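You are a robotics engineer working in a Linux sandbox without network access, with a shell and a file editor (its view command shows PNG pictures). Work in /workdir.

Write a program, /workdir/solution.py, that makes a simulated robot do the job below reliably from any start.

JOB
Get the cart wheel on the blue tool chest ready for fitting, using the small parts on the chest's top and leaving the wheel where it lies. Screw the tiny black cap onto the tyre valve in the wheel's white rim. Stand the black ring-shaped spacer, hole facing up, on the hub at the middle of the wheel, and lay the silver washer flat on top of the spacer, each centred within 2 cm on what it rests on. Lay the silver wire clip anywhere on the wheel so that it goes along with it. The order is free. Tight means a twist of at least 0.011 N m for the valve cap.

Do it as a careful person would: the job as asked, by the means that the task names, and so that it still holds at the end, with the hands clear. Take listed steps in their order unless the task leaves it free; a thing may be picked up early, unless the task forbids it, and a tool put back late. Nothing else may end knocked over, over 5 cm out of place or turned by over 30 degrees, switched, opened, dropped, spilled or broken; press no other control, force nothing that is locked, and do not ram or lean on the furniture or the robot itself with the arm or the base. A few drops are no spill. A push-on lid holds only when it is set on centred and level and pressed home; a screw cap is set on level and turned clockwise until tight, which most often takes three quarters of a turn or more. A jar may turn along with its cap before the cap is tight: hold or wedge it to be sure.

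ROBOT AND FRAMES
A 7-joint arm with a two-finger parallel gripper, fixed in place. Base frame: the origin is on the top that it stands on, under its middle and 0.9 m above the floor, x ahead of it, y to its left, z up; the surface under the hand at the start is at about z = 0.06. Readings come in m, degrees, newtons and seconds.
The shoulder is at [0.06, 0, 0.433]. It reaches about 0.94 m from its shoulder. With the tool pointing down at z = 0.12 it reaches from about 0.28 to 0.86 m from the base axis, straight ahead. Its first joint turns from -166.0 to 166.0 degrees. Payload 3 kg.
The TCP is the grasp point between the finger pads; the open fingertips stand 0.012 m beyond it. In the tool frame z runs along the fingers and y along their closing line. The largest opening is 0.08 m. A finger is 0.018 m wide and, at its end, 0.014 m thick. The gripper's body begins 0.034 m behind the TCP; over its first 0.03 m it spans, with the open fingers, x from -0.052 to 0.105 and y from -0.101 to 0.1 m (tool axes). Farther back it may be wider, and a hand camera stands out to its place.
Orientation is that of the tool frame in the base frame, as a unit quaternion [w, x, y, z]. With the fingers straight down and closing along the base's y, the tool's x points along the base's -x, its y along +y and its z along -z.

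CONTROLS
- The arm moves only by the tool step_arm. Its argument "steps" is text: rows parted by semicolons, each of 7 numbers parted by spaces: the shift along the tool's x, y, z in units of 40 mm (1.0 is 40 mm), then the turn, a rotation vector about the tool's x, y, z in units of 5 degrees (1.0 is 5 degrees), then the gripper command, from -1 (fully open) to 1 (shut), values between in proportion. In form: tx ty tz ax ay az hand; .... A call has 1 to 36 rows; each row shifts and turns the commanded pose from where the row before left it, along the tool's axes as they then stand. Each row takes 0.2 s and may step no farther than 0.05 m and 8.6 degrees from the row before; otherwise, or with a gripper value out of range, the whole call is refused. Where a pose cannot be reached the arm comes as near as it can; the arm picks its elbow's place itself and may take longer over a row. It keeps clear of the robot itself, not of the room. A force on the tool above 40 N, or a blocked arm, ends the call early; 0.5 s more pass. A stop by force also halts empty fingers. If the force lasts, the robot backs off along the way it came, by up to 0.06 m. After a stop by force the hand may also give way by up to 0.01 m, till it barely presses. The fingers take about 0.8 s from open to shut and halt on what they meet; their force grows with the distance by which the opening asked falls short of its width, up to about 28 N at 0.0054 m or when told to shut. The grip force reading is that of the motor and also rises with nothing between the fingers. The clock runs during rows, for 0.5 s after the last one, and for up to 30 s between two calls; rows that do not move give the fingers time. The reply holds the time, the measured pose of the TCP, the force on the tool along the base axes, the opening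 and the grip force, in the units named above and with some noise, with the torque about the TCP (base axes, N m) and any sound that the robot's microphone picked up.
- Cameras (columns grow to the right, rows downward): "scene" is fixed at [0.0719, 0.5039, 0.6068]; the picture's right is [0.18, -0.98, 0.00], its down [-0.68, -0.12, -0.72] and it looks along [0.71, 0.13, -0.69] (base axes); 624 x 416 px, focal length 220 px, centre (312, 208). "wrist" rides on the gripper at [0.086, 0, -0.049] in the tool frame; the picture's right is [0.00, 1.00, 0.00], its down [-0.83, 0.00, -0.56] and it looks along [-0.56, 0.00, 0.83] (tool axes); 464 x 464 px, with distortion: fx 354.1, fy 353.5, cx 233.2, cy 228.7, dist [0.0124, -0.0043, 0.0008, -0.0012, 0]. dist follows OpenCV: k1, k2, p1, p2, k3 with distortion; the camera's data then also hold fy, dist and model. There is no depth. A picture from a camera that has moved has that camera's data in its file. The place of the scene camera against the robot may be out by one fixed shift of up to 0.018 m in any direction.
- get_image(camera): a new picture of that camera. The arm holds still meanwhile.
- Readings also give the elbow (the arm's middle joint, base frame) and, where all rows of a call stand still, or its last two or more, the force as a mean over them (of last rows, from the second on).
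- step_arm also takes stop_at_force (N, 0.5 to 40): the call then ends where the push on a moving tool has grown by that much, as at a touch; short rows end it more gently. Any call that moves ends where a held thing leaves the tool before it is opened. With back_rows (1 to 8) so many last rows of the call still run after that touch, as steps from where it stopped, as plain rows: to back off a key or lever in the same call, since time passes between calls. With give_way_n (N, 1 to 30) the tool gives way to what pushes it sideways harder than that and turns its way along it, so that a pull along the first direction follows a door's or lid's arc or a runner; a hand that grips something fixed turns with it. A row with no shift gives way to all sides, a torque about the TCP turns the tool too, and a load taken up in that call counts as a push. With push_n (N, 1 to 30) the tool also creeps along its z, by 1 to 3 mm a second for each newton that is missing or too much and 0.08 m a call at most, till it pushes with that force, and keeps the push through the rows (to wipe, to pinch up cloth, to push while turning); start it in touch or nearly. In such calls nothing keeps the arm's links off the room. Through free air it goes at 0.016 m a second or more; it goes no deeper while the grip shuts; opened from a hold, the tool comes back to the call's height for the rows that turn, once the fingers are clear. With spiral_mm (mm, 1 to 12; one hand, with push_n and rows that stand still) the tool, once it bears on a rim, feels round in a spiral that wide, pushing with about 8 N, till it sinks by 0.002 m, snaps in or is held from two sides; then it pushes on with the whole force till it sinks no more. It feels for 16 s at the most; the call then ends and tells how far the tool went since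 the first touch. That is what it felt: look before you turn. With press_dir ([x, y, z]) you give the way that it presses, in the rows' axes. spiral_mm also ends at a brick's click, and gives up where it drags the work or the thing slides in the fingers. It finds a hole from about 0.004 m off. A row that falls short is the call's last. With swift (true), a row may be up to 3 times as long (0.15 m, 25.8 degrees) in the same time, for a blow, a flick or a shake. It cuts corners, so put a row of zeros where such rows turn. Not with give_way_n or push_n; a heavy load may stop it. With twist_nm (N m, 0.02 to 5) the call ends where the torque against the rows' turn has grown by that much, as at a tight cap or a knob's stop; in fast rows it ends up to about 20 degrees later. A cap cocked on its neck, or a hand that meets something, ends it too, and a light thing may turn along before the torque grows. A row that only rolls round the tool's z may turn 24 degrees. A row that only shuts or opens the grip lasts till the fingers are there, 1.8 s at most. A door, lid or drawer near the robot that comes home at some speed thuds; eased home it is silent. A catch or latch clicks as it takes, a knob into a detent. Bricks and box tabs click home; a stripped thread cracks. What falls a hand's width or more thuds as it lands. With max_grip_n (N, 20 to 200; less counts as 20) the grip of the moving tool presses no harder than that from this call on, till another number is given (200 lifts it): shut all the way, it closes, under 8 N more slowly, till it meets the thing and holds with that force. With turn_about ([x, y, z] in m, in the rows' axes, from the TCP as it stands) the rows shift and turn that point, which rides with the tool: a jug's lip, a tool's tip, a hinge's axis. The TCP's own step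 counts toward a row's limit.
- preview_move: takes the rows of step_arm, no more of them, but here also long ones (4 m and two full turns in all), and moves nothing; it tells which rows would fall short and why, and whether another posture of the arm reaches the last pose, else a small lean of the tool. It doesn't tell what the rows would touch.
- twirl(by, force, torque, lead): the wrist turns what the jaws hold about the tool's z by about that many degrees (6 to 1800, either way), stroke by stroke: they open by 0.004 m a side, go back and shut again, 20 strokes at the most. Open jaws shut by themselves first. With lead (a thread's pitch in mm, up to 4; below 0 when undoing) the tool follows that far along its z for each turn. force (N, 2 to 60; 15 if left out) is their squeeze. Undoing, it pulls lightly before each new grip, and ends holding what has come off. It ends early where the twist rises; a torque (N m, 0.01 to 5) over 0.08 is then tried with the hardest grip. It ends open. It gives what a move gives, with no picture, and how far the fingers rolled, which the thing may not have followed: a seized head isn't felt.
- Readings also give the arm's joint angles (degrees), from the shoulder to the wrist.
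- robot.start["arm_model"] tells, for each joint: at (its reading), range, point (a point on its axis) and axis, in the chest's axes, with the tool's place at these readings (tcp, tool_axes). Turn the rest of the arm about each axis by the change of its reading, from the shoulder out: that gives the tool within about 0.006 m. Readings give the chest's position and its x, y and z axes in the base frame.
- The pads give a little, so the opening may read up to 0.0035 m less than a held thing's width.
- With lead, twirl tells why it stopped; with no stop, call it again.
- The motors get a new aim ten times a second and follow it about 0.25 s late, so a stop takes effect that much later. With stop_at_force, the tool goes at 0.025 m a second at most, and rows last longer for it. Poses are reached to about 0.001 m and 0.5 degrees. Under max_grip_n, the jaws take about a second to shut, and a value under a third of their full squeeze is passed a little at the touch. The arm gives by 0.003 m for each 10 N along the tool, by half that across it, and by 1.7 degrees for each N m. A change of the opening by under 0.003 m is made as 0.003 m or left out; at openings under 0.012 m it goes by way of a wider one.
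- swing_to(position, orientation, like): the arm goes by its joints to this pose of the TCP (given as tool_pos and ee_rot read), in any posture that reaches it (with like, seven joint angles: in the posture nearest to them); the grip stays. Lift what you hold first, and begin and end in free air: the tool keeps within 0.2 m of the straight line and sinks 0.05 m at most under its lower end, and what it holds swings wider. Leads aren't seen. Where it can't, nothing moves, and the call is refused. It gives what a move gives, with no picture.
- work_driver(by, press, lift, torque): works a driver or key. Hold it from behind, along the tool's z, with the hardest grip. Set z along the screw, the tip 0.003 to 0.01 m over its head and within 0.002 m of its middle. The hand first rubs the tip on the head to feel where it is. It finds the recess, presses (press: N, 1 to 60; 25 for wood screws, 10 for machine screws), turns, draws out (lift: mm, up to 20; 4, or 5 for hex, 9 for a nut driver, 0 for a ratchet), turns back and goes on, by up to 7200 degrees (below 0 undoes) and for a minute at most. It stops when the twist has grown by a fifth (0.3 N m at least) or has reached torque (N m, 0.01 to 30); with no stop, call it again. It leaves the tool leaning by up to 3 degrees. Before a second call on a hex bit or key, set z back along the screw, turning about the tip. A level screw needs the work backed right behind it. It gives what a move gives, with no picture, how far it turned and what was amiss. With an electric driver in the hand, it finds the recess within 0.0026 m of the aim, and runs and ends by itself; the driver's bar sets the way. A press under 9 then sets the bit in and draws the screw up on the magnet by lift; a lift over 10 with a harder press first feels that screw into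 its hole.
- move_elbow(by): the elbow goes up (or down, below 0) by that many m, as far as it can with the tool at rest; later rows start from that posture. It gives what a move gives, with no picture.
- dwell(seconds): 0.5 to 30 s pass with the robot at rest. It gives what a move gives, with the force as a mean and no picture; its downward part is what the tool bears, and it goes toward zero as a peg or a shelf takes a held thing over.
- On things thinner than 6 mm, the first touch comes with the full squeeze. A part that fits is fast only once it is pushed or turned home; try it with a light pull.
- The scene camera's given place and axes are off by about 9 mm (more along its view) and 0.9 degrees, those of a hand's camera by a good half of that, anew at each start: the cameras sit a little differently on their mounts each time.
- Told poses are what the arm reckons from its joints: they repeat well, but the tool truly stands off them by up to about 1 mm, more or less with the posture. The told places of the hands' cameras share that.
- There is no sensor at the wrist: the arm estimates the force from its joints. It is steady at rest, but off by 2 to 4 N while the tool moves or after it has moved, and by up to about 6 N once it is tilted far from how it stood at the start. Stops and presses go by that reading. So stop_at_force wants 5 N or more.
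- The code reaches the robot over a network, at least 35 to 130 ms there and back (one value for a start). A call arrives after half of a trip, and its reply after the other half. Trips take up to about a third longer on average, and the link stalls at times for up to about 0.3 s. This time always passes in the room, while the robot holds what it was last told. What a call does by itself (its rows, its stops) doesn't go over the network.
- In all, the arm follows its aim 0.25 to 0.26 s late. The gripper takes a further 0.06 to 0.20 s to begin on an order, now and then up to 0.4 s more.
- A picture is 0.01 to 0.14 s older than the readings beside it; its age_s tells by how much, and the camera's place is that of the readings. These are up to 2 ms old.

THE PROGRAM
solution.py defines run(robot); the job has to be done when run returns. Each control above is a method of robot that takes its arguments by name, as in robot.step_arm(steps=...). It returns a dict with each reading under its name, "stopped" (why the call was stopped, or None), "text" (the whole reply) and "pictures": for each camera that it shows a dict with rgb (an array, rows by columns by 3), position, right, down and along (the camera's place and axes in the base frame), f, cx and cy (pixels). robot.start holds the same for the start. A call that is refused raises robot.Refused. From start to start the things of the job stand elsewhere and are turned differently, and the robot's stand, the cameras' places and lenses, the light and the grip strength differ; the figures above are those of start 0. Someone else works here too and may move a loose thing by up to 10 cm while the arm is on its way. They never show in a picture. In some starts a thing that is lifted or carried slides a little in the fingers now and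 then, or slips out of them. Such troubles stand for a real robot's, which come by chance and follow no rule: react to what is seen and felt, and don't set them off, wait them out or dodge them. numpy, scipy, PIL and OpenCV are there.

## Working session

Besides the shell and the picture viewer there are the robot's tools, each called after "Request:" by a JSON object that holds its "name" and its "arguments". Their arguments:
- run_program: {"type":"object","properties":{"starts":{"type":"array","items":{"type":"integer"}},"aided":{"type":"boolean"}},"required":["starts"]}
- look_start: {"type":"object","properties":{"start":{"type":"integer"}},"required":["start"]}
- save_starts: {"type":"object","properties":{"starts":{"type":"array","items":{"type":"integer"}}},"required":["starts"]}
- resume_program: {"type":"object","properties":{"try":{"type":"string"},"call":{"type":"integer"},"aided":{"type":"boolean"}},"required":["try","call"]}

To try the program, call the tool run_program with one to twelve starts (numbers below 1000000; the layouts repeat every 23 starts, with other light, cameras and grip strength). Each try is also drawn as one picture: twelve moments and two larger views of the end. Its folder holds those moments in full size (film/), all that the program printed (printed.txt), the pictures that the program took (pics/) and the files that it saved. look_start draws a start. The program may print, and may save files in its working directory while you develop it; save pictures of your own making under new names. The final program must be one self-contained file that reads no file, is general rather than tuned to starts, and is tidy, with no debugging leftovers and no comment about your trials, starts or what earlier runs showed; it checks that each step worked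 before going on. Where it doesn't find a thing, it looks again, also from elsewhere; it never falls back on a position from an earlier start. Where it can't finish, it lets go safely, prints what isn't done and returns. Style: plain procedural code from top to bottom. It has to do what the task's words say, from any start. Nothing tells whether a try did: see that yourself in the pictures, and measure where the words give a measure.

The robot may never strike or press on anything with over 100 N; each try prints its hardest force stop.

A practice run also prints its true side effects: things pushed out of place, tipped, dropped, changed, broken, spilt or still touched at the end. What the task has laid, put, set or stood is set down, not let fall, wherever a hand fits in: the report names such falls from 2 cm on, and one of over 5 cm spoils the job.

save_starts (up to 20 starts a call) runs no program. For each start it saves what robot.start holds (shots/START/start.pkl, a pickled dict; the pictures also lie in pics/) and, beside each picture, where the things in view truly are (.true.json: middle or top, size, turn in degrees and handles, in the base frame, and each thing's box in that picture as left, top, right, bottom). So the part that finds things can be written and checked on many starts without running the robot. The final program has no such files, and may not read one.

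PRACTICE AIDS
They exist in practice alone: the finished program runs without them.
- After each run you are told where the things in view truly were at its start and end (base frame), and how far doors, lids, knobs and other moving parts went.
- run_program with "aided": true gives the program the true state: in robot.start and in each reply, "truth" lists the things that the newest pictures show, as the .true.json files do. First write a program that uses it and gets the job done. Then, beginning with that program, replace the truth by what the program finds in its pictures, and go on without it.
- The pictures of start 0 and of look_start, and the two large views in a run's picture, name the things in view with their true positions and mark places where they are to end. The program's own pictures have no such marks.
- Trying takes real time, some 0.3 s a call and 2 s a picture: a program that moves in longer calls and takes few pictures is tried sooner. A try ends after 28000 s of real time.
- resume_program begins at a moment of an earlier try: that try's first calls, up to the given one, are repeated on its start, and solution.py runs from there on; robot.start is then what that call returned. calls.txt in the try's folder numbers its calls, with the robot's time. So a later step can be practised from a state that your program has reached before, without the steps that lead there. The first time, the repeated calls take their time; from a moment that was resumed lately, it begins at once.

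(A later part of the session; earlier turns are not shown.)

```bash
cd /workdir && sed -n 960,1422p solution.py
```

```text
        clear = places[skyline(s, places, room, part['kind']) < s['top'] + 0.001]
        for turn, place in sorted(itertools.product(range(-300, 301, 20), clear),
                                  key=lambda option: abs(option[0]) + 1000 * gap(option[1], part['pos'])):
            moved = dict(part, pos=place, angle=part['angle'] + turn)
            pose = pose_for(grasp['point'], middle(moved), yaw + turn, tilt + swing)
            if fits(s, pose + 0.004 * RISE, grasp['opening'], room / 6, part['kind']) and (
                    part['stance'] == 'upright' or any(turning_grasps(s, moved, room / 5))):
                return moved, pose
    return None


# ---------------------------------------------------------------- handling

def holding(s):
    if not s['held']:
        return False
    return 2 * RADIUS[s['held']['part']['kind']] - 0.006 < s['reading']['gripper_width'] < s['held']['width'] + 0.002


def check_hold(s):
    if not holding(s):
        raise Failed('it is not in the fingers')


def come_down(s, pose, short):
    """Come down from above to `short` metres over a pose, unless something is in the way."""
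    travel(s, pose + HOVER * RISE)
    goal = pose + short * RISE
    if all(move(s, goal, step=0.005, stop_at_force=8) and hand_pose(s)[2] > goal[2] + 0.002 for _ in range(2)):
        s['blocked'].append(pose)
        raise Failed('the hand met something on its way down')


def feel_ground(s, pose):
    """Sink till the hand stands still and stays behind its aim; returns the pose at which the fingertips touch."""
    for depth in (0.0, 0.0015, 0.003, 0.0045):
        before = hand_pose(s)[2] - pose[2]
        go(s, pose - depth * RISE, step=0.002)
        above = hand_pose(s)[2] - pose[2]
        if above + depth > 0.0012 and before - above < 0.0007:
            break
    return pose + above * RISE


def topple(s):
    """Nudge over a flat part that may stand on its edge between the fingers, away from the wheel."""
    set_opening(s, 0.01)
    s['held'], pose = None, hand_pose(s) + 0.008 * RISE
    aside = heading(pose[3] + 90)
    aside *= np.sign(aside @ (pose[:3] - s['wheel']))
    move(s, pose, pose + 0.014 * np.r_[aside, 0.0, 0.0], step=0.003, stop_at_force=6)


def grip(s, grasp):
    """Come down round a part and close the fingers on it."""
    pose, flat = grasp['pose'], grasp['part']['kind'] in FLAT
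    s['opening'], grasp['part']['seen'] = grasp['opening'], None
    come_down(s, pose, 0.003 * grasp['grounded'])
    if grasp['grounded']:
        go(s, feel_ground(s, pose))
    set_opening(s, 0.0, max_grip_n=200 if flat else 20)
    s['held'] = grasp
    if flat and not holding(s):
        topple(s)
    check_hold(s)
    if not flat:
        set_opening(s, 0.0, max_grip_n=200)


def slide(s, part, direction):
    """Draw a part over the mat, a flat one under the fingertips and a round one between them; False without room."""
    plan = plan_slide(s, part, direction)
    if not plan:
        return False
    (start, pose, end), s['opening'] = plan
    part.update(seen=None, pos=part['pos'] + (end - pose)[:3])
    # The fingers come down short of the part, which may lie under the tyre's bulge.
    come_down(s, start, 0.003)
    move(s, pose + 0.003 * RISE, step=0.003, stop_at_force=6)
    pose = feel_ground(s, at_height(hand_pose(s), pose[2])) + (-0.001 if part['kind'] in FLAT else 0.001) * RISE
    move(s, pose)
    set_opening(s, 0.0, max_grip_n=20)
    move(s, at_height(end, pose[2]), step=0.006)
    let_go(s)
    return True


def carry(s, pose):
    """Take the held part to just above a pose, going no higher than the things on the way ask for."""
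    grasp, start = s['held'], hand_pose(s)
    part = grasp['part']
    centres, radius = outline(part)
    load = np.vstack([ring(centre + z * UP, radius, 8) for centre in centres for z in (0.0, stature(part))])
    points = np.vstack([*hand_points(grasp['width']), (load - grasp['pose'][:3]) @ attitude(*grasp['pose'][3:])])
    count = int(max(gap(start, pose) / 0.03, np.linalg.norm((pose - start)[3:]) / 7) + 1)
    way = np.array([within_reach(p, 0.002) for p in np.linspace(start, pose, 3 * count + 1)])
    lifts = [max(lift_needed(s, p, points, 0.008, part['kind']), -forearm_room(s, p)) for p in way]
    heights = maximum_filter1d(way[:, 2] + lifts + 0.008, 5)
    for i, j in itertools.combinations(range(len(way)), 2):
        heights[i:j + 1] = np.maximum(heights[i:j + 1], np.linspace(heights[i], heights[j], j - i + 1))
    way[:, 2] = heights
    go(s, *way[::3], step=0.045)
    check_hold(s)


def lower(s, pose, beyond):
    """Go down to where the held part should touch, gently at the end."""
    stopped = hand_pose(s)[2] > pose[2] + 0.007 and move(s, pose + 0.004 * RISE, step=0.005, stop_at_force=7)
    stopped = stopped or move(s, pose - beyond * RISE, step=0.0015, stop_at_force=5)
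    check_hold(s)
    if not stopped or hand_pose(s)[2] > pose[2] + 0.012:
        raise Failed('it did not come to rest where it should')


def back_off(s):
    """Raise the hand clear of what it has just touched."""
    pose = within_reach(hand_pose(s) + 0.03 * RISE, 0.001)
    if all(move(s, pose, step=0.01) for _ in range(3)):
        raise Failed('the hand is stuck')


def let_go(s):
    set_opening(s, s['reading']['gripper_width'] + 0.009)
    s['held'] = None
    back_off(s)


def set_aside(s, moved, pose):
    """Set the held part down on the mat, as free_place has planned it."""
    carry(s, pose)
    lower(s, pose, 0.006)
    let_go(s)
    s['parts'][moved['kind']] = dict(moved, seen=None)


def free_hand(s):
    """After a failure: set down what the hand still holds, and bring it into free air."""
    s['aim'] = None
    place = holding(s) and free_place(s, dict(s['held'], swing=0))
    if place:
        with contextlib.suppress(Failed):
            set_aside(s, *place)
    if holding(s):
        move(s, at_height(hand_pose(s), s['top']), step=0.005, stop_at_force=6)
    with contextlib.suppress(Failed):
        let_go(s)
    straighten(s)


# ---------------------------------------------------------------- finding and taking a part

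def survey(s, slant, places):
    """Views of places on the chest, given in its own axes; each is taken when it is asked for."""
    centre, along, across = at_height(s['chest'], s['top']), heading(s['chest'][2]), heading(s['chest'][2] + 90)
    return (look_at(s, centre + x * along + y * across, *slant, 0.28) for x, y in places)


def examine(s, wanted, place):
    """Look at a place from four sides; returns the loose part that best explains what is there, with its score."""
    s['opening'], views = 0.08, []
    for turn in (180, 90, 0, -90):
        pose = within_reach(pose_for(CAMERA_AT + 0.17 * CAMERA_ALONG, place, azimuth(place) + turn, -5), 0.015)
        travel(s, pose + max(lift_needed(s, pose, np.vstack(hand_points(0.08)), 0.02, None) + 0.03, 0.0) * RISE)
        views.append(without_parts(look(s) if on_wheel(s, place) else mat_only(s, look(s))[0], s['parts'].values()))
    kinds, levels = set(RADIUS) - s['done'], [0.0]
    if on_wheel(s, place):
        radial = np.minimum(gap(place, s['wheel']) + np.array([-0.012, 0.0, 0.012]), 0.14)
        kinds, levels = [wanted], np.unique(np.interp(radial, *WHEEL_SHAPE).round(3))
    fitted = [match_edges(views, [trial for z in levels for trial in stances(kind, at_height(place, s['top'] + z))],
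                          SEARCH[kind]) for kind in kinds]
    part = max(fitted, key=lambda fit: fit['score'] + 0.1 * (fit['kind'] == wanted))
    if on_wheel(s, place) and gap(part['pos'], s['wheel']) > CREST_R:
        part['score'] -= 0.12   # The knobs of the tread look a little like parts.
    if part['kind'] == 'cap' and part['stance'] == 'upright' and hollow_on_top(views, part):
        part['stance'] = 'inverted'
    return dict(part, seen='close up')


def likely_places(s, kind, last):
    """Places where a missing part may be: near where it was last, on the wheel, anywhere on the chest."""
    if last and not on_wheel(s, last['pos']):
        s['opening'] = 0.08
        yield from oddities(s, look_at(s, last['pos'], 180, -10, 0.25), kind)
    yield from changes(s)
    for slant, places in SURVEYS:
        for view in survey(s, slant, places):
            yield from oddities(s, view, kind)


def locate(s, kind):
    """A part as it is known, searched for if it has not been seen since it was last handled."""
    if kind in s['parts'] and s['parts'][kind]['seen']:
        return s['parts'][kind]
    last, sights = s['parts'].pop(kind, None), []
    for place in likely_places(s, kind, last):
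        if all(gap(place, part['pos']) > 0.01 for part in sights):
            sights.append(examine(s, kind, place))
            if sights[-1]['score'] > 0.3:
                s['parts'][sights[-1]['kind']] = sights[-1]
                if kind in s['parts']:
                    break
    sights = [part for part in sights if part['kind'] == kind and part['score'] > 0.17]
    if not sights:
        raise Lost('it was not found')
    part = s['parts'][kind] = max(sights, key=lambda sight: sight['score'])
    if last and last.get('laid') and part['stance'] == 'lying' and gap(part['pos'], last['pos']) < 0.03:
        part.update(laid=True, angle=part['angle'] + 180 * (heading(part['angle']) @ heading(last['angle']) < 0))
    return part


def shift(s, part):
    """Move a part to a clear place on the mat, tipping it over where that helps; False if there is no room to."""
    turning = [] if part['stance'] == 'upright' else turning_grasps(s, part)
    for grasp in itertools.chain(turning, [plan_grasp(s, part)]):
        place = grasp and free_place(s, grasp)
        if place:
            s['done'].discard(part['kind'])
            grip(s, grasp)
            set_aside(s, *place)
            return True
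    return False


def make_room(s, part):
    """Move away the part that keeps the hand from this one, and then this one."""
    for other in list(s['parts'].values()):
        without = dict(s, parts={kind: known for kind, known in s['parts'].items() if known is not other})
        if other is not part and plan_grasp(without, part) and shift(s, other) and shift(s, part):
            raise Failed('another part had to be moved first')
    part['seen'] = None
    raise Lost('there is no room to grip it')


def draw_clear(s, part):
    """Slide a part out of a place where the hand would have to be steep or askew to grip it; False if it stays."""
    outward = bearing(part['pos'] - s['wheel'])
    broadside = abs(heading(part['angle'] - outward)[1]) * (part['kind'] == 'clip')
    if gap(part['pos'], s['wheel']) < TYRE_R + 0.025 + 0.075 * broadside:
        return slide(s, part, outward)
    return part['kind'] in FLAT and gap(part['pos'], SHOULDER) > 0.835 and slide(s, part, azimuth(part['pos']) + 180)


def take(s, kind):
    """Get a part into the fingers, upright and from the mat."""
    for _ in range(8):
        part = locate(s, kind)
        on_mat = not on_wheel(s, part['pos'])
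        if on_mat and draw_clear(s, part):
            continue
        grasp = part['stance'] == 'upright' and on_mat and plan_grasp(s, part)
        if not grasp:
            if not shift(s, part):
                make_room(s, part)
            continue
        if part['seen'] == 'close up':
            return grip(s, grasp)
        s['opening'], part['seen'] = grasp['opening'], None
        travel(s, grasp['pose'] + HOVER * RISE)
        found = parts_on_mat(s, look(s), set(RADIUS) - s['done'])
        s['parts'].update(found)
        fresh = kind in found and plan_grasp(s, found[kind], grasp['pose'][3] - azimuth(grasp['pose']))
        if fresh and gap(fresh['pose'], grasp['pose']) < 0.012:
            return grip(s, fresh)
    raise Failed('it could not be picked up')


# ---------------------------------------------------------------- the job

def wheel_in_place(s, views):
    """Whether the white rim's edge runs where it was measured."""
    edge = [ring(np.zeros(3), RIM_R + aside, 96) for aside in (-0.002, 0.002)]
    held = np.concatenate([contrasts(view, edge, s['wheel'] + RIM_H * UP, 0.25) for view in views])
    return np.sum(held > 0.5) >= 0.6 * np.sum(held != 0)


def review(s):
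    """Look the wheel over from four sides and note which parts are in their places."""
    s['opening'] = 0.08
    for _ in range(2):
        s['views'] = [look_at(s, s['wheel'] + HUB_H * UP, turn, -5, 0.22) for turn in (180, 90, 0, -90)]
        if wheel_in_place(s, s['views']):
            break
        measure_wheel(s)
    hub = s['wheel'] + HUB_H * UP
    spacer = match_edges(s['views'], stances('spacer', hub)[:1], 0.015)
    washer = match_edges(s['views'], stances('washer', hub + HEIGHT['spacer'] * UP), 0.015)
    stacked = washer['score'] > max(spacer['score'], 0.35)
    s['capped'] = not brass_shows(s, s['views'])
    placed = {'cap'} if s['capped'] and s['tight'] else set()
    for part, there in ((spacer, stacked or spacer['score'] > 0.35), (washer, stacked)):
        if there:
            s['parts'][part['kind']] = dict(part, seen=None)
            placed.add(part['kind'])
    if 'clip' in s['done']:
        placed.add('clip')
    if placed - s['done'] or not s['before']:
        s['before'] = s['views']
    s['done'] = placed


def slid_in_hand(s, view):
    """How far the held washer is seen to have slid along the pads, in x and y and 5 mm at the most."""
    pose = hand_pose(s)
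    expected = on_hand(pose, s['held']['point']) - HEIGHT['washer'] / 2 * UP
    washer = match_edges([view], stances('washer', expected), 0.012)
    ahead, aside = ((washer['pos'] - expected) @ heading(pose[3] + turn) for turn in (0, 90))
    return np.clip(ahead, -0.005, 0.005) * heading(pose[3])[:2] * (washer['score'] > 0.25 and abs(aside) < 0.003)


def bring_to_wheel(s, places):
    """Rest the held part at the first of these (point, yaw) that the hand fits at."""
    grasp = s['held']
    for point, yaw in places:
        pose = pose_for(grasp['point'], middle(dict(grasp['part'], pos=point)), yaw, grasp['pose'][4])
        if fits(s, pose + 0.003 * RISE, grasp['width'], 0.001, grasp['part']['kind']):
            carry(s, pose)
            view = look(s)
            if not wheel_in_place(s, [view]):
                raise Failed('the wheel has moved')
            if grasp['part']['kind'] == 'washer':
                pose[:2] -= slid_in_hand(s, view)
                go(s, at_height(pose, hand_pose(s)[2]))
            return lower(s, pose, 0.008)
    raise Failed('there is no room for the hand at the wheel')


def any_yaw(s, point):
    """The point with all yaws, those nearest to the present one first."""
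    return [(point, s['held']['pose'][3] + turn) for turn in sorted(range(-180, 181, 15), key=abs)]


def seat_cap(s):
    """Feel round with the held cap till it sinks onto the valve."""
    start = hand_pose(s)
    for width in (2, 3, 3, 4, 6):
        down = list(tool_frame(s)[1].T @ -UP)
        reading = send_rows(s, [[0.0] * 6] * 10, push_n=5, spiral_mm=width, press_dir=down)
        s['aim'] = None
        dropped = -reading.get('the tool went since the first touch', UP)[2]
        sunk = valve_tip(s)[2] - on_hand(hand_pose(s), s['held']['point'])[2] + HEIGHT['cap'] / 2
        check_hold(s)
        if sunk > 0.01:
            break
        if max(sunk, dropped) > 0.0025:
            return
        go(s, hand_pose(s) + 0.004 * RISE, start + 0.004 * RISE, step=0.002)
        lower(s, start, 0.008)
    raise Failed('it did not go onto the valve')


def screw_cap(s):
    """Seat the cap on the valve and turn it tight."""
    if s['capped']:
        grasp = plan_grasp(s, stances('cap', valve_tip(s))[0])
        if not grasp:
            raise Lost('there is no room to grip it')
        grip(s, grasp)
    else:
        take(s, 'cap')
        s['rolled'] = 0.0
        bring_to_wheel(s, any_yaw(s, valve_tip(s)))
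    seat_cap(s)
    set_opening(s, 0.018)
    s['held'], stops = None, 0
    for _ in range(10):
        go(s, np.r_[valve_tip(s) + 0.0115 * UP, hand_pose(s)[3], 0.0], step=0.002)
        reading = command(s, 'twirl', by=360, force=10, torque=0.03, lead=0.8)
        s['aim'] = None
        rolled = reading.get('fingers rolled', 0.0)
        s['rolled'] += rolled
        stops = stops + 1 if 'twist' in str(reading['stopped']) else 0
        if stops > 1 and rolled < 60:
            break
    back_off(s)
    s['tight'] = stops > 1 and s['rolled'] > 270
    if not s['tight']:
        raise Failed('it did not screw down')
    s['parts'].pop('cap', None)


def stand_spacer(s):
    """Stand the spacer on the hub."""
    take(s, 'spacer')
    bring_to_wheel(s, any_yaw(s, s['wheel'] + HUB_H * UP))
    let_go(s)


def lay_washer(s):
    """Lay the washer on the spacer."""
    take(s, 'washer')
    bring_to_wheel(s, any_yaw(s, s['parts']['spacer']['pos'] + HEIGHT['spacer'] * UP))
    let_go(s)


def lay_clip(s):
    """Lay the clip along the tyre's crest, on the side that it comes from, unless it lies on the wheel already."""
    part = locate(s, 'clip')
    if not on_wheel(s, part['pos']) or (gap(part['pos'], s['wheel']) < RIM_R and plan_grasp(s, part)):
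        take(s, 'clip')
        part, yaw = s['held']['part'], s['held']['pose'][3]
        sides = bearing(part['pos'] - s['wheel']) + np.array([0, 30, -30, 60, -60])
        bring_to_wheel(s, [(s['wheel'] + CREST_R * heading(side) + TYRE_H * UP, turned) for side in sides for turned in
                           sorted(yaws_along(side + 90 + yaw - part['angle'], s['wheel']), key=lambda y: abs(y - yaw))])
        place = on_hand(hand_pose(s), s['held']['point'])
        let_go(s)
        if examine(s, 'clip', place)['score'] < 0.25:
            raise Failed('it is not seen where it was laid')
    s['done'].add('clip')


STEPS = {'cap': screw_cap, 'spacer': stand_spacer, 'washer': lay_washer, 'clip': lay_clip}


def survey_chest(s):
    """Find the wheel, the chest's edges and the small parts."""
    views = measure_wheel(s)
    for turn in (30, -30):
        travel(s, np.r_[s['wheel'] + 0.33 * UP, azimuth(s['wheel']) + turn, 0.0])
        views.append(look(s))
    s['chest'] = fit_chest(s, views)
    close = list(survey(s, *SURVEYS[0]))
    s['chest'] = fit_chest(s, close, fit_chest(s, views + close))
    sights = [part for view in close for part in parts_on_mat(s, view, RADIUS).values()]
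    s['parts'].update((part['kind'], part) for part in sorted(sights, key=lambda part: part['score'])
                      if part['kind'] not in s['done'])


def do_steps(s):
    """Work through the steps, looking at the wheel after each try at one."""
    tries_left = dict.fromkeys(STEPS, 12)
    while True:
        review(s)
        todo = [kind for kind in STEPS if kind not in s['done'] and tries_left[kind] > 0
                and (kind != 'washer' or 'spacer' in s['done'])]
        if not todo:
            return
        kind = todo[0]
        tries_left[kind] -= 1
        try:
            STEPS[kind](s)
        except (Failed, s['robot'].Refused) as failure:
            print('Setback with the %s: %s.' % (kind, failure))
            s['trouble'][kind] = failure
            tries_left[kind] -= 4 * isinstance(failure, Lost)
            free_hand(s)


def run(robot):
    s = {'robot': robot, 'reading': robot.start, 'aim': None, 'opening': 0.08, 'mount': np.zeros(6),
         'top': NOMINAL_TOP, 'parts': {}, 'done': set(), 'trouble': {}, 'blocked': [], 'held': None,
         'before': None, 'capped': False, 'tight': False, 'rolled': 0.0}
    for _ in range(3):
        try:
            survey_chest(s)
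            do_steps(s)
            break
        except (Failed, robot.Refused) as failure:
            print('Interrupted:', failure)
            with contextlib.suppress(Failed, robot.Refused):
                free_hand(s)
    for kind in STEPS:
        if kind not in s['done']:
            print('Not done: the %s is not in its place (%s).' % (kind, s['trouble'].get(kind, 'not tried')))
```

Request:
{"name": "run_program", "arguments": {"starts": [333,334,335,336,337,338,339,340,341,342,343,344], "aided": false}}

```text
start 333: the program ran to its end; ended at 468 s after 187 calls; force stops 0; side effects: none; picture: runs/045_start333/film.png
truly, at the start (base frame, m): cart wheel middle [0.402, 0.286, 0.103], turned 63.0 degrees; wheel spacer middle [0.627, 0.549, 0.071], turned 159.0 degrees; axle washer middle [0.666, 0.512, 0.061], turned 42.0 degrees; axle clip middle [0.707, 0.405, 0.061], turned 135.0 degrees
truly, at the end (base frame, m): cart wheel middle [0.402, 0.285, 0.103], turned 63.0 degrees; wheel spacer middle [0.402, 0.286, 0.154], turned 158.0 degrees; axle washer middle [0.403, 0.287, 0.166], turned 46.0 degrees; axle clip middle [0.517, 0.325, 0.146], turned 20.0 degrees; valve cap middle [0.425, 0.332, 0.132], turned 135.0 degrees; top tool chest drawer middle [0.467, 0.452, -0.03], slid to 0.0 (shut 0.0, open 0.375); second tool chest drawer middle [0.467, 0.452, -0.126], slid to 0.0 (shut 0.0, open 0.375)
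truly, parts that move: top tool chest drawer slides from 0 (shut) to 375 (open) mm: 0 at the start, 0 to 0 on the way, 0 at the end; second tool chest drawer slides from 0 (shut) to 375 (open) mm: 0 at the start, 0 to 0 on the way, 0 at the end; third tool chest drawer slides from 0 (shut) to 375 (open) mm: 0 at the start, 0 to 0 on the way, 0 at the end; fourth tool chest drawer slides from 0 (shut) to 375 (open) mm: 0 at the start, 0 to 0 on the way, 0 at the end
Setback with the clip: a move was stopped in row 7: the held thing left the tool.

start 334: the program ran to its end; ended at 444 s after 148 calls; force stops 0; side effects: none; picture: runs/045_start334/film.png
truly, at the start (base frame, m): cart wheel middle [0.438, 0.354, 0.103], turned 135.0 degrees; wheel spacer middle [0.639, 0.596, 0.071], turned -168.0 degrees; axle washer middle [0.681, 0.523, 0.061], turned 23.0 degrees; axle clip middle [0.671, 0.441, 0.061], turned 135.0 degrees; top tool chest drawer middle [0.432, 0.488, -0.03], slid to 0.0 (shut 0.0, open 0.375)
truly, at the end (base frame, m): cart wheel middle [0.438, 0.353, 0.103], turned 135.0 degrees; wheel spacer middle [0.438, 0.353, 0.154], turned -169.0 degrees; axle washer middle [0.438, 0.353, 0.166], turned 25.0 degrees; axle clip middle [0.554, 0.393, 0.146], turned 20.0 degrees; valve cap middle [0.401, 0.39, 0.132], turned 134.0 degrees; top tool chest drawer middle [0.432, 0.488, -0.03], slid to 0.0 (shut 0.0, open 0.375); second tool chest drawer middle [0.432, 0.488, -0.126], slid to 0.0 (shut 0.0, open 0.375)
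truly, parts that move: top tool chest drawer slides from 0 (shut) to 375 (open) mm: 0 at the start, 0 to 0 on the way, 0 at the end; second tool chest drawer slides from 0 (shut) to 375 (open) mm: 0 at the start, 0 to 0 on the way, 0 at the end; third tool chest drawer slides from 0 (shut) to 375 (open) mm: 0 at the start, 0 to 0 on the way, 0 at the end; fourth tool chest drawer slides from 0 (shut) to 375 (open) mm: 0 at the start, 0 to 0 on the way, 0 at the end

start 335: the program ran to its end; ended at 445 s after 151 calls; force stops 0; side effects: none; picture: runs/045_start335/film.png
truly, at the start (base frame, m): cart wheel middle [0.451, -0.155, 0.103], turned -14.0 degrees; wheel spacer middle [0.723, -0.031, 0.071], turned 98.0 degrees; axle washer middle [0.753, -0.085, 0.061], turned -126.0 degrees; axle clip middle [0.736, -0.213, 0.061], turned 90.0 degrees; valve cap middle [0.71, 0.04, 0.066], turned 90.0 degrees
truly, at the end (base frame, m): cart wheel middle [0.451, -0.155, 0.103], turned -14.0 degrees; wheel spacer middle [0.451, -0.155, 0.154], turned 98.0 degrees; axle washer middle [0.451, -0.155, 0.166], turned -120.0 degrees; axle clip middle [0.569, -0.186, 0.146], turned -12.0 degrees; valve cap middle [0.501, -0.167, 0.132], turned 89.0 degrees
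truly, parts that move: top tool chest drawer slides from 0 (shut) to 375 (open) mm: 0 at the start, 0 to 0 on the way, 0 at the end

start 336: the program ran to its end; ended at 540 s after 203 calls; force stops 0; side effects: spacer tipped; picture: runs/045_start336/film.png
truly, at the start (base frame, m): cart wheel middle [0.279, -0.398, 0.103], turned 18.0 degrees; wheel spacer middle [0.616, -0.527, 0.071], turned -14.0 degrees; axle washer middle [0.472, -0.574, 0.061], turned 43.0 degrees
truly, at the end (base frame, m): cart wheel middle [0.279, -0.398, 0.103], turned 18.0 degrees; wheel spacer middle [0.279, -0.398, 0.154], turned -157.0 degrees; axle washer middle [0.279, -0.399, 0.166], turned 43.0 degrees; axle clip middle [0.338, -0.504, 0.146], turned -59.0 degrees; valve cap middle [0.328, -0.381, 0.132], turned 19.0 degrees; top tool chest drawer middle [0.488, -0.432, -0.03], slid to 0.0 (shut 0.0, open 0.375); second tool chest drawer middle [0.488, -0.432, -0.126], slid to 0.0 (shut 0.0, open 0.375)
truly, parts that move: top tool chest drawer slides from 0 (shut) to 375 (open) mm: 0 at the start, 0 to 0 on the way, 0 at the end; second tool chest drawer slides from 0 (shut) to 375 (open) mm: 0 at the start, 0 to 0 on the way, 0 at the end; third tool chest drawer slides from 0 (shut) to 375 (open) mm: 0 at the start, 0 to 0 on the way, 0 at the end; fourth tool chest drawer slides from 0 (shut) to 375 (open) mm: 0 at the start, 0 to 0 on the way, 0 at the end
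Setback with the spacer: a move was stopped in row 6: the held thing left the tool.

start 337: the program ran to its end; ended at 404 s after 150 calls; force stops 0; side effects: none; picture: runs/045_start337/film.png
truly, at the start (base frame, m): cart wheel middle [0.439, -0.176, 0.103], turned 85.0 degrees; wheel spacer middle [0.732, -0.076, 0.071], turned -90.0 degrees; valve cap middle [0.71, 0.04, 0.066], turned 90.0 degrees; top tool chest drawer middle [0.6, -0.01, -0.03], slid to 0.0 (shut 0.0, open 0.375)
truly, at the end (base frame, m): cart wheel middle [0.438, -0.176, 0.103], turned 86.0 degrees; wheel spacer middle [0.44, -0.175, 0.154], turned -90.0 degrees; axle washer middle [0.441, -0.175, 0.166], turned -177.0 degrees; axle clip middle [0.56, -0.195, 0.146], turned -7.0 degrees; valve cap middle [0.442, -0.124, 0.132], turned 88.0 degrees; top tool chest drawer middle [0.6, -0.01, -0.03], slid to 0.0 (shut 0.0, open 0.375)
truly, parts that move: top tool chest drawer slides from 0 (shut) to 375 (open) mm: 0 at the start, 0 to 0 on the way, 0 at the end; second tool chest drawer slides from 0 (shut) to 375 (open) mm: 0 at the start, 0 to 0 on the way, 0 at the end; third tool chest drawer slides from 0 (shut) to 375 (open) mm: 0 at the start, 0 to 0 on the way, 0 at the end; fourth tool chest drawer slides from 0 (shut) to 375 (open) mm: 0 at the start, 0 to 0 on the way, 0 at the end

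start 338: the program ran to its end; ended at 499 s after 178 calls; force stops 0; side effects: none; picture: runs/045_start338/film.png
truly, at the start (base frame, m): cart wheel middle [0.415, 0.302, 0.103], turned 13.0 degrees; wheel spacer middle [0.552, 0.631, 0.071], turned 172.0 degrees; axle washer middle [0.645, 0.453, 0.061], turned 101.0 degrees; axle clip middle [0.707, 0.405, 0.061], turned 135.0 degrees
truly, at the end (base frame, m): cart wheel middle [0.415, 0.302, 0.103], turned 13.0 degrees; wheel spacer middle [0.415, 0.303, 0.154], turned 165.0 degrees; axle washer middle [0.415, 0.303, 0.166], turned 106.0 degrees; axle clip middle [0.533, 0.336, 0.146], turned 19.0 degrees; valve cap middle [0.466, 0.314, 0.132], turned 134.0 degrees; top tool chest drawer middle [0.467, 0.452, -0.03], slid to 0.0 (shut 0.0, open 0.375); second tool chest drawer middle [0.467, 0.452, -0.126], slid to 0.0 (shut 0.0, open 0.375)
truly, parts that move: top tool chest drawer slides from 0 (shut) to 375 (open) mm: 0 at the start, 0 to 0 on the way, 0 at the end; second tool chest drawer slides from 0 (shut) to 375 (open) mm: 0 at the start, 0 to 0 on the way, 0 at the end; third tool chest drawer slides from 0 (shut) to 375 (open) mm: 0 at the start, 0 to 0 on the way, 0 at the end; fourth tool chest drawer slides from 0 (shut) to 375 (open) mm: 0 at the start, 0 to 0 on the way, 0 at the end
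Setback with the spacer: a move was stopped in row 4: the held thing left the tool.

start 339: the program ran to its end; ended at 432 s after 152 calls; force stops 0; side effects: none; picture: runs/045_start339/film.png
truly, at the start (base frame, m): cart wheel middle [0.448, -0.127, 0.103], turned -37.0 degrees; wheel spacer middle [0.714, -0.042, 0.071], turned 33.0 degrees; axle washer middle [0.726, -0.154, 0.061], turned 65.0 degrees; axle clip middle [0.736, -0.213, 0.061], turned 90.0 degrees; valve cap middle [0.71, 0.04, 0.066], turned 90.0 degrees; top tool chest drawer middle [0.6, -0.01, -0.03], slid to 0.0 (shut 0.0, open 0.375)
truly, at the end (base frame, m): cart wheel middle [0.448, -0.127, 0.103], turned -37.0 degrees; wheel spacer middle [0.448, -0.127, 0.154], turned 33.0 degrees; axle washer middle [0.448, -0.127, 0.166], turned 64.0 degrees; axle clip middle [0.565, -0.165, 0.146], turned -17.0 degrees; valve cap middle [0.489, -0.159, 0.132], turned 90.0 degrees; top tool chest drawer middle [0.6, -0.01, -0.03], slid to 0.0 (shut 0.0, open 0.375); second tool chest drawer middle [0.6, -0.01, -0.126], slid to 0.0 (shut 0.0, open 0.375)
truly, parts that move: top tool chest drawer slides from 0 (shut) to 375 (open) mm: 0 at the start, 0 to 0 on the way, 0 at the end; second tool chest drawer slides from 0 (shut) to 375 (open) mm: 0 at the start, 0 to 0 on the way, 0 at the end; third tool chest drawer slides from 0 (shut) to 375 (open) mm: 0 at the start, 0 to 0 on the way, 0 at the end; fourth tool chest drawer slides from 0 (shut) to 375 (open) mm: 0 at the start, 0 to 0 on the way, 0 at the end

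start 340: the program ran to its end; ended at 476 s after 181 calls; force stops 0; side effects: none; picture: runs/045_start340/film.png
truly, at the start (base frame, m): cart wheel middle [0.447, -0.016, 0.103], turned 96.0 degrees; wheel spacer middle [0.782, 0.003, 0.071], turned -145.0 degrees; axle washer middle [0.708, -0.029, 0.061], turned -44.0 degrees; axle clip middle [0.736, -0.163, 0.061], turned 90.0 degrees; valve cap middle [0.71, 0.09, 0.066], turned 90.0 degrees; top tool chest drawer middle [0.6, 0.04, -0.03], slid to 0.0 (shut 0.0, open 0.375)
truly, at the end (base frame, m): cart wheel middle [0.447, -0.016, 0.103], turned 96.0 degrees; wheel spacer middle [0.448, -0.016, 0.154], turned -146.0 degrees; axle washer middle [0.448, -0.016, 0.166], turned -25.0 degrees; axle clip middle [0.554, -0.075, 0.146], turned -27.0 degrees; valve cap middle [0.441, 0.036, 0.132], turned 69.0 degrees; top tool chest drawer middle [0.6, 0.04, -0.03], slid to 0.0 (shut 0.0, open 0.375); second tool chest drawer middle [0.6, 0.04, -0.126], slid to 0.0 (shut 0.0, open 0.375)
truly, parts that move: top tool chest drawer slides from 0 (shut) to 375 (open) mm: 0 at the start, 0 to 0 on the way, 0 at the end; second tool chest drawer slides from 0 (shut) to 375 (open) mm: 0 at the start, 0 to 0 on the way, 0 at the end; third tool chest drawer slides from 0 (shut) to 375 (open) mm: 0 at the start, 0 to 0 on the way, 0 at the end; fourth tool chest drawer slides from 0 (shut) to 375 (open) mm: 0 at the start, 0 to 0 on the way, 0 at the end
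Setback with the spacer: it is not in the fingers.

start 341: the program ran to its end; ended at 498 s after 174 calls; force stops 0; side effects: none; picture: runs/045_start341/film.png
truly, at the start (base frame, m): cart wheel middle [0.453, 0.257, 0.103], turned -170.0 degrees; wheel spacer middle [0.581, 0.518, 0.071], turned 100.0 degrees; axle washer middle [0.676, 0.529, 0.061], turned 59.0 degrees; axle clip middle [0.707, 0.405, 0.061], turned 135.0 degrees
truly, at the end (base frame, m): cart wheel middle [0.452, 0.257, 0.103], turned -170.0 degrees; wheel spacer middle [0.453, 0.258, 0.154], turned 100.0 degrees; axle washer middle [0.452, 0.26, 0.166], turned 65.0 degrees; axle clip middle [0.56, 0.316, 0.146], turned 30.0 degrees; valve cap middle [0.401, 0.248, 0.132], turned 113.0 degrees; top tool chest drawer middle [0.467, 0.452, -0.03], slid to 0.0 (shut 0.0, open 0.375); second tool chest drawer middle [0.467, 0.452, -0.126], slid to 0.0 (shut 0.0, open 0.375)
truly, parts that move: top tool chest drawer slides from 0 (shut) to 375 (open) mm: 0 at the start, 0 to 0 on the way, 0 at the end; second tool chest drawer slides from 0 (shut) to 375 (open) mm: 0 at the start, 0 to 0 on the way, 0 at the end; third tool chest drawer slides from 0 (shut) to 375 (open) mm: 0 at the start, 0 to 0 on the way, 0 at the end; fourth tool chest drawer slides from 0 (shut) to 375 (open) mm: 0 at the start, 0 to 0 on the way, 0 at the end
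Setback with the spacer: it is not in the fingers.

start 342: the program ran to its end; ended at 505 s after 182 calls; force stops 0; side effects: none; picture: runs/045_start342/film.png
truly, at the start (base frame, m): cart wheel middle [0.24, -0.425, 0.103], turned -126.0 degrees; wheel spacer middle [0.513, -0.597, 0.071], turned 157.0 degrees; axle washer middle [0.421, -0.565, 0.061], turned 125.0 degrees; axle clip middle [0.37, -0.672, 0.061], turned 45.0 degrees
truly, at the end (base frame, m): cart wheel middle [0.24, -0.425, 0.103], turned -126.0 degrees; wheel spacer middle [0.24, -0.425, 0.154], turned 150.0 degrees; axle washer middle [0.241, -0.425, 0.166], turned 125.0 degrees; axle clip middle [0.293, -0.535, 0.146], turned -62.0 degrees; valve cap middle [0.209, -0.467, 0.132], turned 62.0 degrees; top tool chest drawer middle [0.417, -0.432, -0.03], slid to 0.0 (shut 0.0, open 0.375)
truly, parts that move: top tool chest drawer slides from 0 (shut) to 375 (open) mm: 0 at the start, 0 to 0 on the way, 0 at the end
Setback with the spacer: a move was stopped in row 5: the held thing left the tool.

start 343: the program ran to its end; ended at 428 s after 148 calls; force stops 0; side effects: none; picture: runs/045_start343/film.png
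truly, at the start (base frame, m): cart wheel middle [0.494, -0.139, 0.103], turned -100.0 degrees; wheel spacer middle [0.856, -0.069, 0.071], turned 77.0 degrees; axle washer middle [0.719, -0.12, 0.061], turned 86.0 degrees; axle clip middle [0.736, -0.213, 0.061], turned 90.0 degrees; valve cap middle [0.71, 0.04, 0.066], turned 90.0 degrees; top tool chest drawer middle [0.6, -0.01, -0.03], slid to 0.0 (shut 0.0, open 0.375)
truly, at the end (base frame, m): cart wheel middle [0.494, -0.139, 0.103], turned -100.0 degrees; wheel spacer middle [0.493, -0.138, 0.154], turned 77.0 degrees; axle washer middle [0.495, -0.138, 0.166], turned 86.0 degrees; axle clip middle [0.61, -0.178, 0.146], turned -18.0 degrees; valve cap middle [0.485, -0.19, 0.132], turned 75.0 degrees; top tool chest drawer middle [0.6, -0.01, -0.03], slid to 0.0 (shut 0.0, open 0.375); second tool chest drawer middle [0.6, -0.01, -0.126], slid to 0.0 (shut 0.0, open 0.375)
truly, parts that move: top tool chest drawer slides from 0 (shut) to 375 (open) mm: 0 at the start, 0 to 0 on the way, 0 at the end; second tool chest drawer slides from 0 (shut) to 375 (open) mm: 0 at the start, 0 to 0 on the way, 0 at the end; third tool chest drawer slides from 0 (shut) to 375 (open) mm: 0 at the start, 0 to 0 on the way, 0 at the end; fourth tool chest drawer slides from 0 (shut) to 375 (open) mm: 0 at the start, 0 to 0 on the way, 0 at the end

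start 344: the program ran to its end; ended at 603 s after 220 calls; force stops 0; side effects: none; picture: runs/045_start344/film.png
truly, at the start (base frame, m): cart wheel middle [0.474, 0.318, 0.103], turned 135.0 degrees; wheel spacer middle [0.697, 0.569, 0.071], turned -68.0 degrees; axle washer middle [0.684, 0.51, 0.061], turned 88.0 degrees; axle clip middle [0.707, 0.405, 0.061], turned 135.0 degrees
truly, at the end (base frame, m): cart wheel middle [0.474, 0.318, 0.103], turned 135.0 degrees; wheel spacer middle [0.474, 0.318, 0.154], turned -84.0 degrees; axle washer middle [0.71, 0.605, 0.061], turned 94.0 degrees; axle clip middle [0.59, 0.356, 0.146], turned 20.0 degrees; valve cap middle [0.437, 0.355, 0.132], turned 133.0 degrees; top tool chest drawer middle [0.467, 0.452, -0.03], slid to 0.0 (shut 0.0, open 0.375); second tool chest drawer middle [0.467, 0.452, -0.126], slid to 0.0 (shut 0.0, open 0.375)
truly, parts that move: top tool chest drawer slides from 0 (shut) to 375 (open) mm: 0 at the start, 0 to 0 on the way, 0 at the end; second tool chest drawer slides from 0 (shut) to 375 (open) mm: 0 at the start, 0 to 0 on the way, 0 at the end; third tool chest drawer slides from 0 (shut) to 375 (open) mm: 0 at the start, 0 to 0 on the way, 0 at the end; fourth tool chest drawer slides from 0 (shut) to 375 (open) mm: 0 at the start, 0 to 0 on the way, 0 at the end
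Setback with the washer: it is not in the fingers.
Setback with the washer: there is no room to grip it.
Setback with the washer: there is no room to grip it.
Setback with the washer: there is no room to grip it.
Not done: the washer is not in its place (there is no room to grip it).
```

View /workdir/runs/045_start344/film.png

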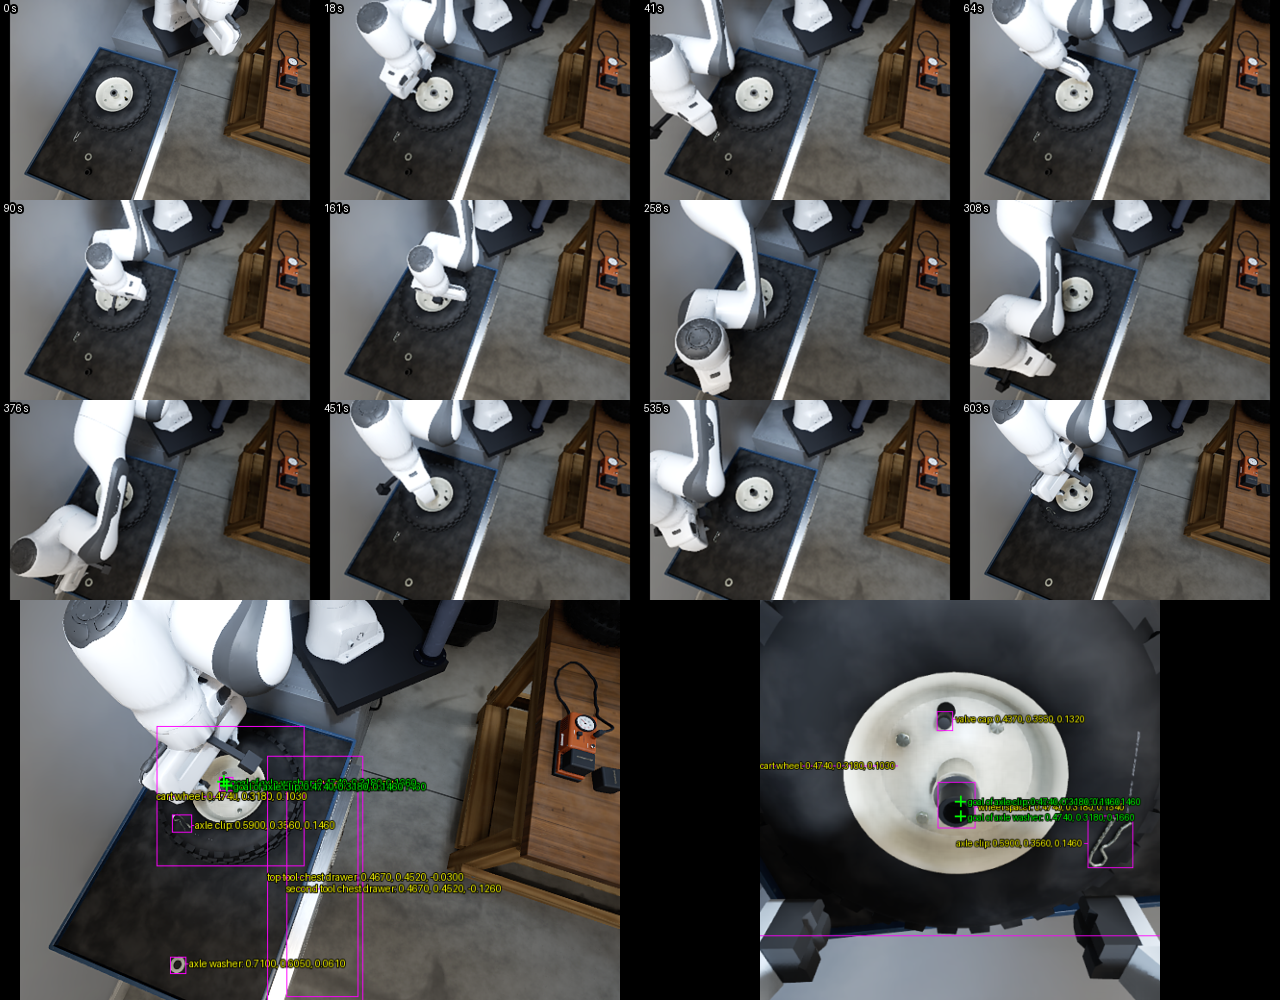

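```bash
cd /workdir; ls runs/045_start344 runs/045_start344/pics | head -30; cut -c1-170 runs/045_start344/calls.txt | sed -n 95,175p
```

```text
runs/045_start344:
calls.txt
film
film.png
pics
printed.txt
solution.py

runs/045_start344/pics:
000_scene.json
000_scene.png
000_wrist.json
000_wrist.png
002_wrist.json
002_wrist.png
005_wrist.json
005_wrist.png
007_wrist.json
007_wrist.png
012_wrist.json
012_wrist.png
015_wrist.json
015_wrist.png
017_wrist.json
017_wrist.png
020_wrist.json
020_wrist.png
023_wrist.json
023_wrist.png
025_wrist.json
95 308.0 s step_arm
96 312.7 s step_arm
97 313.7 s step_arm
98 314.6 s step_arm
99 315.4 s step_arm
100 317.0 s step_arm
101 318.0 s step_arm
102 320.2 s step_arm
103 321.2 s step_arm
104 322.4 s step_arm
105 323.8 s step_arm
106 326.6 s swing_to
107 327.8 s step_arm
108 327.9 s get_image
109 331.9 s step_arm
110 332.0 s get_image
111 336.0 s step_arm
112 336.1 s get_image
113 340.1 s step_arm
114 340.2 s get_image
115 348.3 s step_arm
116 349.9 s step_arm
117 350.0 s get_image
118 351.7 s step_arm
119 351.8 s get_image
120 356.3 s step_arm
121 356.4 s get_image
122 360.9 s step_arm
123 361.0 s get_image
124 365.6 s step_arm
125 365.7 s get_image
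126 375.6 s step_arm
127 376.8 s step_arm
128 378.0 s step_arm
129 380.8 s swing_to
130 388.6 s step_arm
131 390.2 s step_arm
132 390.3 s get_image
133 394.4 s step_arm
134 394.4 s get_image
135 398.5 s step_arm
136 398.6 s get_image
137 402.6 s step_arm
138 402.7 s get_image
139 410.8 s step_arm
140 413.0 s step_arm
141 413.1 s get_image
142 414.6 s step_arm
143 414.6 s get_image
144 419.2 s step_arm
145 419.3 s get_image
146 423.8 s step_arm
147 423.9 s get_image
148 428.4 s step_arm
149 428.4 s get_image
150 438.1 s step_arm
151 439.3 s step_arm
152 440.7 s step_arm
153 443.6 s swing_to
154 451.4 s step_arm
155 453.0 s step_arm
156 453.1 s get_image
157 457.1 s step_arm
158 457.2 s get_image
159 461.2 s step_arm
160 461.3 s get_image
161 465.3 s step_arm
162 465.4 s get_image
163 473.4 s step_arm
164 475.6 s step_arm
165 475.7 s get_image
166 477.2 s step_arm
167 477.3 s get_image
168 481.9 s step_arm
169 482.0 s get_image
170 486.5 s step_arm
171 486.6 s get_image
172 491.1 s step_arm
173 491.2 s get_image
174 500.2 s step_arm
175 501.4 s step_arm
```

```bash
cd /workdir && cat dev/dbg.py; cat dev/build.sh; cat viz/lg.sh; cat viz/pics.py; ls runs | tr '\n' ' ' | cut -c1-600; cat shots/0/*/000_scene.true.json 2>/dev/null | head -40; ls shots/0 shots/0/*
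```

```text
import pickle, sys, traceback, copy
np.set_printoptions(precision=4, suppress=True, linewidth=200)
LOG = []
SHORT = {'valve cap': 'cap', 'wheel spacer': 'spacer', 'axle washer': 'washer', 'axle clip': 'clip', 'cart wheel': 'wheel'}
_look = look
def look(s, tag=None):
    r = s['robot'].get_image(camera='wrist')
    class One:
        def get_image(self, camera): return r
    view = _look(dict(s, robot=One()))
    f = sys._getframe(1)
    while f.f_code.co_name in ('look_at', '<listcomp>', '<genexpr>'): f = f.f_back
    LOG.append(dict(tag=tag or f.f_code.co_name, pic=r['pictures']['wrist'], truth=r.get('truth', []),
                    reading={k: v for k, v in s['reading'].items() if k not in ('pictures', 'truth')},
                    state={k: copy.deepcopy(v) for k, v in s.items() if k not in ('robot', 'reading', 'scene', 'views', 'before', 'trouble')}))
    line = 'LOOK %d %s t=%.0f' % (len(LOG) - 1, LOG[-1]['tag'], s['reading']['time_s'])
    if s.get('held'):
        for t in r.get('truth', []):
            if SHORT.get(t['name']) == s['held']['part']['kind']:
                pos, axes = tool_frame(s)
                line += ' inhand %s want %s tilt %s' % ((1000 * axes.T @ (np.array(t['centre']) - pos)).round(1), (1000*s['held']['point']).round(1), t.get('tilt'))
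    if LOG[-1]['tag'] in ('examine', 'review') and (len(LOG) < 2 or LOG[-2]['tag'] != LOG[-1]['tag'] or len(LOG) % 4 == 0 and LOG[-1]['tag'] == 'examine'):
        line = line.replace('LOOK', 'SEEN') + ''.join(' %s%s/%d/%d' % (SHORT[t['name']], (1000 * (np.array(t['centre']) - [0, 0, 0.06])).round().astype(int), t['tilt'], t['yaw']) for t in r.get('truth', []) if SHORT.get(t['name']) in RADIUS)
    print(line)
    return view
_print = print
def print(*a):
    if str(a[0]).startswith(('Not done', 'Interrupted', 'Setback')): _print(*a)
    _print(*a, file=open('dbg.txt', 'a'))
def short(t): return t and t.split(';')[0].replace('the force on the tool changed by as much as was asked', 'touch').replace('stopped in ', '')[:70]
def note(s, text):
    r = s['reading']
    print('%6.1f %s | pos %s ang %s w %.4f F %s stop %s' % (r['time_s'], text, np.array(r['tool_pos']), np.round(hand_pose(s)[3:]), r['gripper_width'], np.array(r['ft_force']), short(r.get('stopped'))))
_command = command
def command(s, name, **arguments):
    r = _command(s, name, **arguments)
    extra = {k: v for k, v in r.items() if k not in s['robot'].start and k not in ('stopped', 'text', 'pictures', 'truth')}
    if r['stopped'] or 'heard' in extra: print('  %.1f %s STOP %s %s' % (r['time_s'], name, short(r['stopped']), {k: v for k, v in extra.items() if k in ('heard', 'fingers rolled') or 'went' in k}))
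    return r
_run = run
def run(robot):
    try:
        _run(robot)
    except Exception:
        print(traceback.format_exc()); _print('EXCEPTION', traceback.format_exc().splitlines()[-1])
    finally:
        pickle.dump(LOG, open('log.pkl', 'wb'))
#!/bin/sh
# build.sh dbg|final
cd /workdir
if [ "$1" = final ]; then cat dev/p1_core.py dev/p2_wheel.py dev/p3_parts.py dev/p4_plan.py dev/p5_job.py | grep -v '# DEBUG' > solution.py
else cat dev/p1_core.py dev/p2_wheel.py dev/p3_parts.py dev/p4_plan.py dev/p5_job.py dev/dbg.py $2 > solution.py; fi
python -m py_compile solution.py && rm -rf __pycache__ && wc -l solution.py
#!/bin/sh
# lg.sh RUN start...   condensed log
r=$1; shift
for k in "$@"; do echo == $k; grep -v 'LOOK\|STOP row [0-9]*: touch\|^  File\|^    \S\|^ *[~^]*$' runs/${r}_start$k/dbg.txt | sed "s/'kind': //; s/'stance': //; s/'flip': 1, //; s/'score': 1, //; s/array//; s/ stop None//; s/ F \[[^]]*\]//; s/np.float64//g; s/\(touch -\?0\.[0-9]\{4\}\)[0-9e-]*/\1/" | cut -c1-${W:-150}; done
# pics.py DIR x y z half n1 n2 ...  -> crops around a point from a run's pics
exec(open('viz/common.py').read())
import json
def pic_of(d,n):
    f='%s/pics/%03d_wrist.png'%(d,n); return dict(json.load(open(f[:-4]+'.json')),rgb=cv2.imread(f)[:,:,::-1].copy())
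if __name__=='__main__':
    d=sys.argv[1]; c=np.array(sys.argv[2:5],float); half=float(sys.argv[5]); ims=[];labs=[]
    ns=[int(f.split('/')[-1][:-10]) for f in sorted(glob.glob(d+'/pics/*_wrist.png'))]
    ns=sorted(n for n in ns if int(sys.argv[6])<=n<=int(sys.argv[7]))
    for n in ns:
        v=make_view(pic_of(d,n)); dist=np.linalg.norm(v['origin']-c)
        cx,cy=project(v,c[None])[0].astype(int); h=int(half*354/dist)
        if dist>float(sys.argv[8]) or not (40<cx<424 and 40<cy<424): continue
        im=np.pad(v['rgb'],((h,h),(h,h),(0,0)))[cy:cy+2*h,cx:cx+2*h,::-1]
        ims.append(cv2.resize(np.clip((im.clip(0)/255)**0.7*255,0,255).astype(np.uint8),(250,250),interpolation=cv2.INTER_CUBIC)); labs.append(str(n))
    print(labs); montage(ims[:24],6,'viz/m.png',labs[:24])
002_start1 004_start13 005_start13 006_start13 007_start13 008_start13 009_start13 010_start2 011_start13 012_start13 013_start1 013_start25 014_start23 014_start26 014_start27 014_start28 014_start30 014_start31 014_start33 014_start34 014_start35 014_start37 014_start43 014_start45 015_start23 016_start25 016_start27 016_start28 016_start30 016_start33 016_start34 017_start31 017_start33 018_start27 018_start28 018_start30 018_start34 019_start25 019_start28 019_start31 019_start33 019_start35 019_start37 020_start25 020_start28 020_start31 020_start33 020_start35 020_start37 020_start43 020
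{"time_s": 0.0, "things": [{"name": "cart wheel", "centre": [0.485, 0.277, 0.103], "size": [0.33, 0.33, 0.085], "yaw": -176.0, "tilt": 0, "foot_top_z": [0.06, 0.145], "box": [362, 200, 501, 314]}, {"name": "wheel spacer", "centre": [0.589, 0.564, 0.071], "size": [0.024, 0.024, 0.022], "yaw": 98.0, "tilt": 0, "foot_top_z": [0.06, 0.082], "box": [320, 211, 328, 221]}, {"name": "axle washer", "centre": [0.647, 0.538, 0.061], "size": [0.03, 0.03, 0.002], "yaw": 131.0, "tilt": 0, "foot_top_z": [0.06, 0.062], "box": [329, 204, 338, 211]}, {"name": "axle clip", "centre": [0.742, 0.441, 0.061], "size": [0.016, 0.003, 0.048], "yaw": 135.0, "tilt": 90, "foot_top_z": [0.06, 0.063]}]}shots/0/start.pkl

shots/0:
pics
start.pkl

shots/0/pics:
000_scene.json
000_scene.png
000_scene.true.json
000_wrist.json
000_wrist.png
000_wrist.true.json
```

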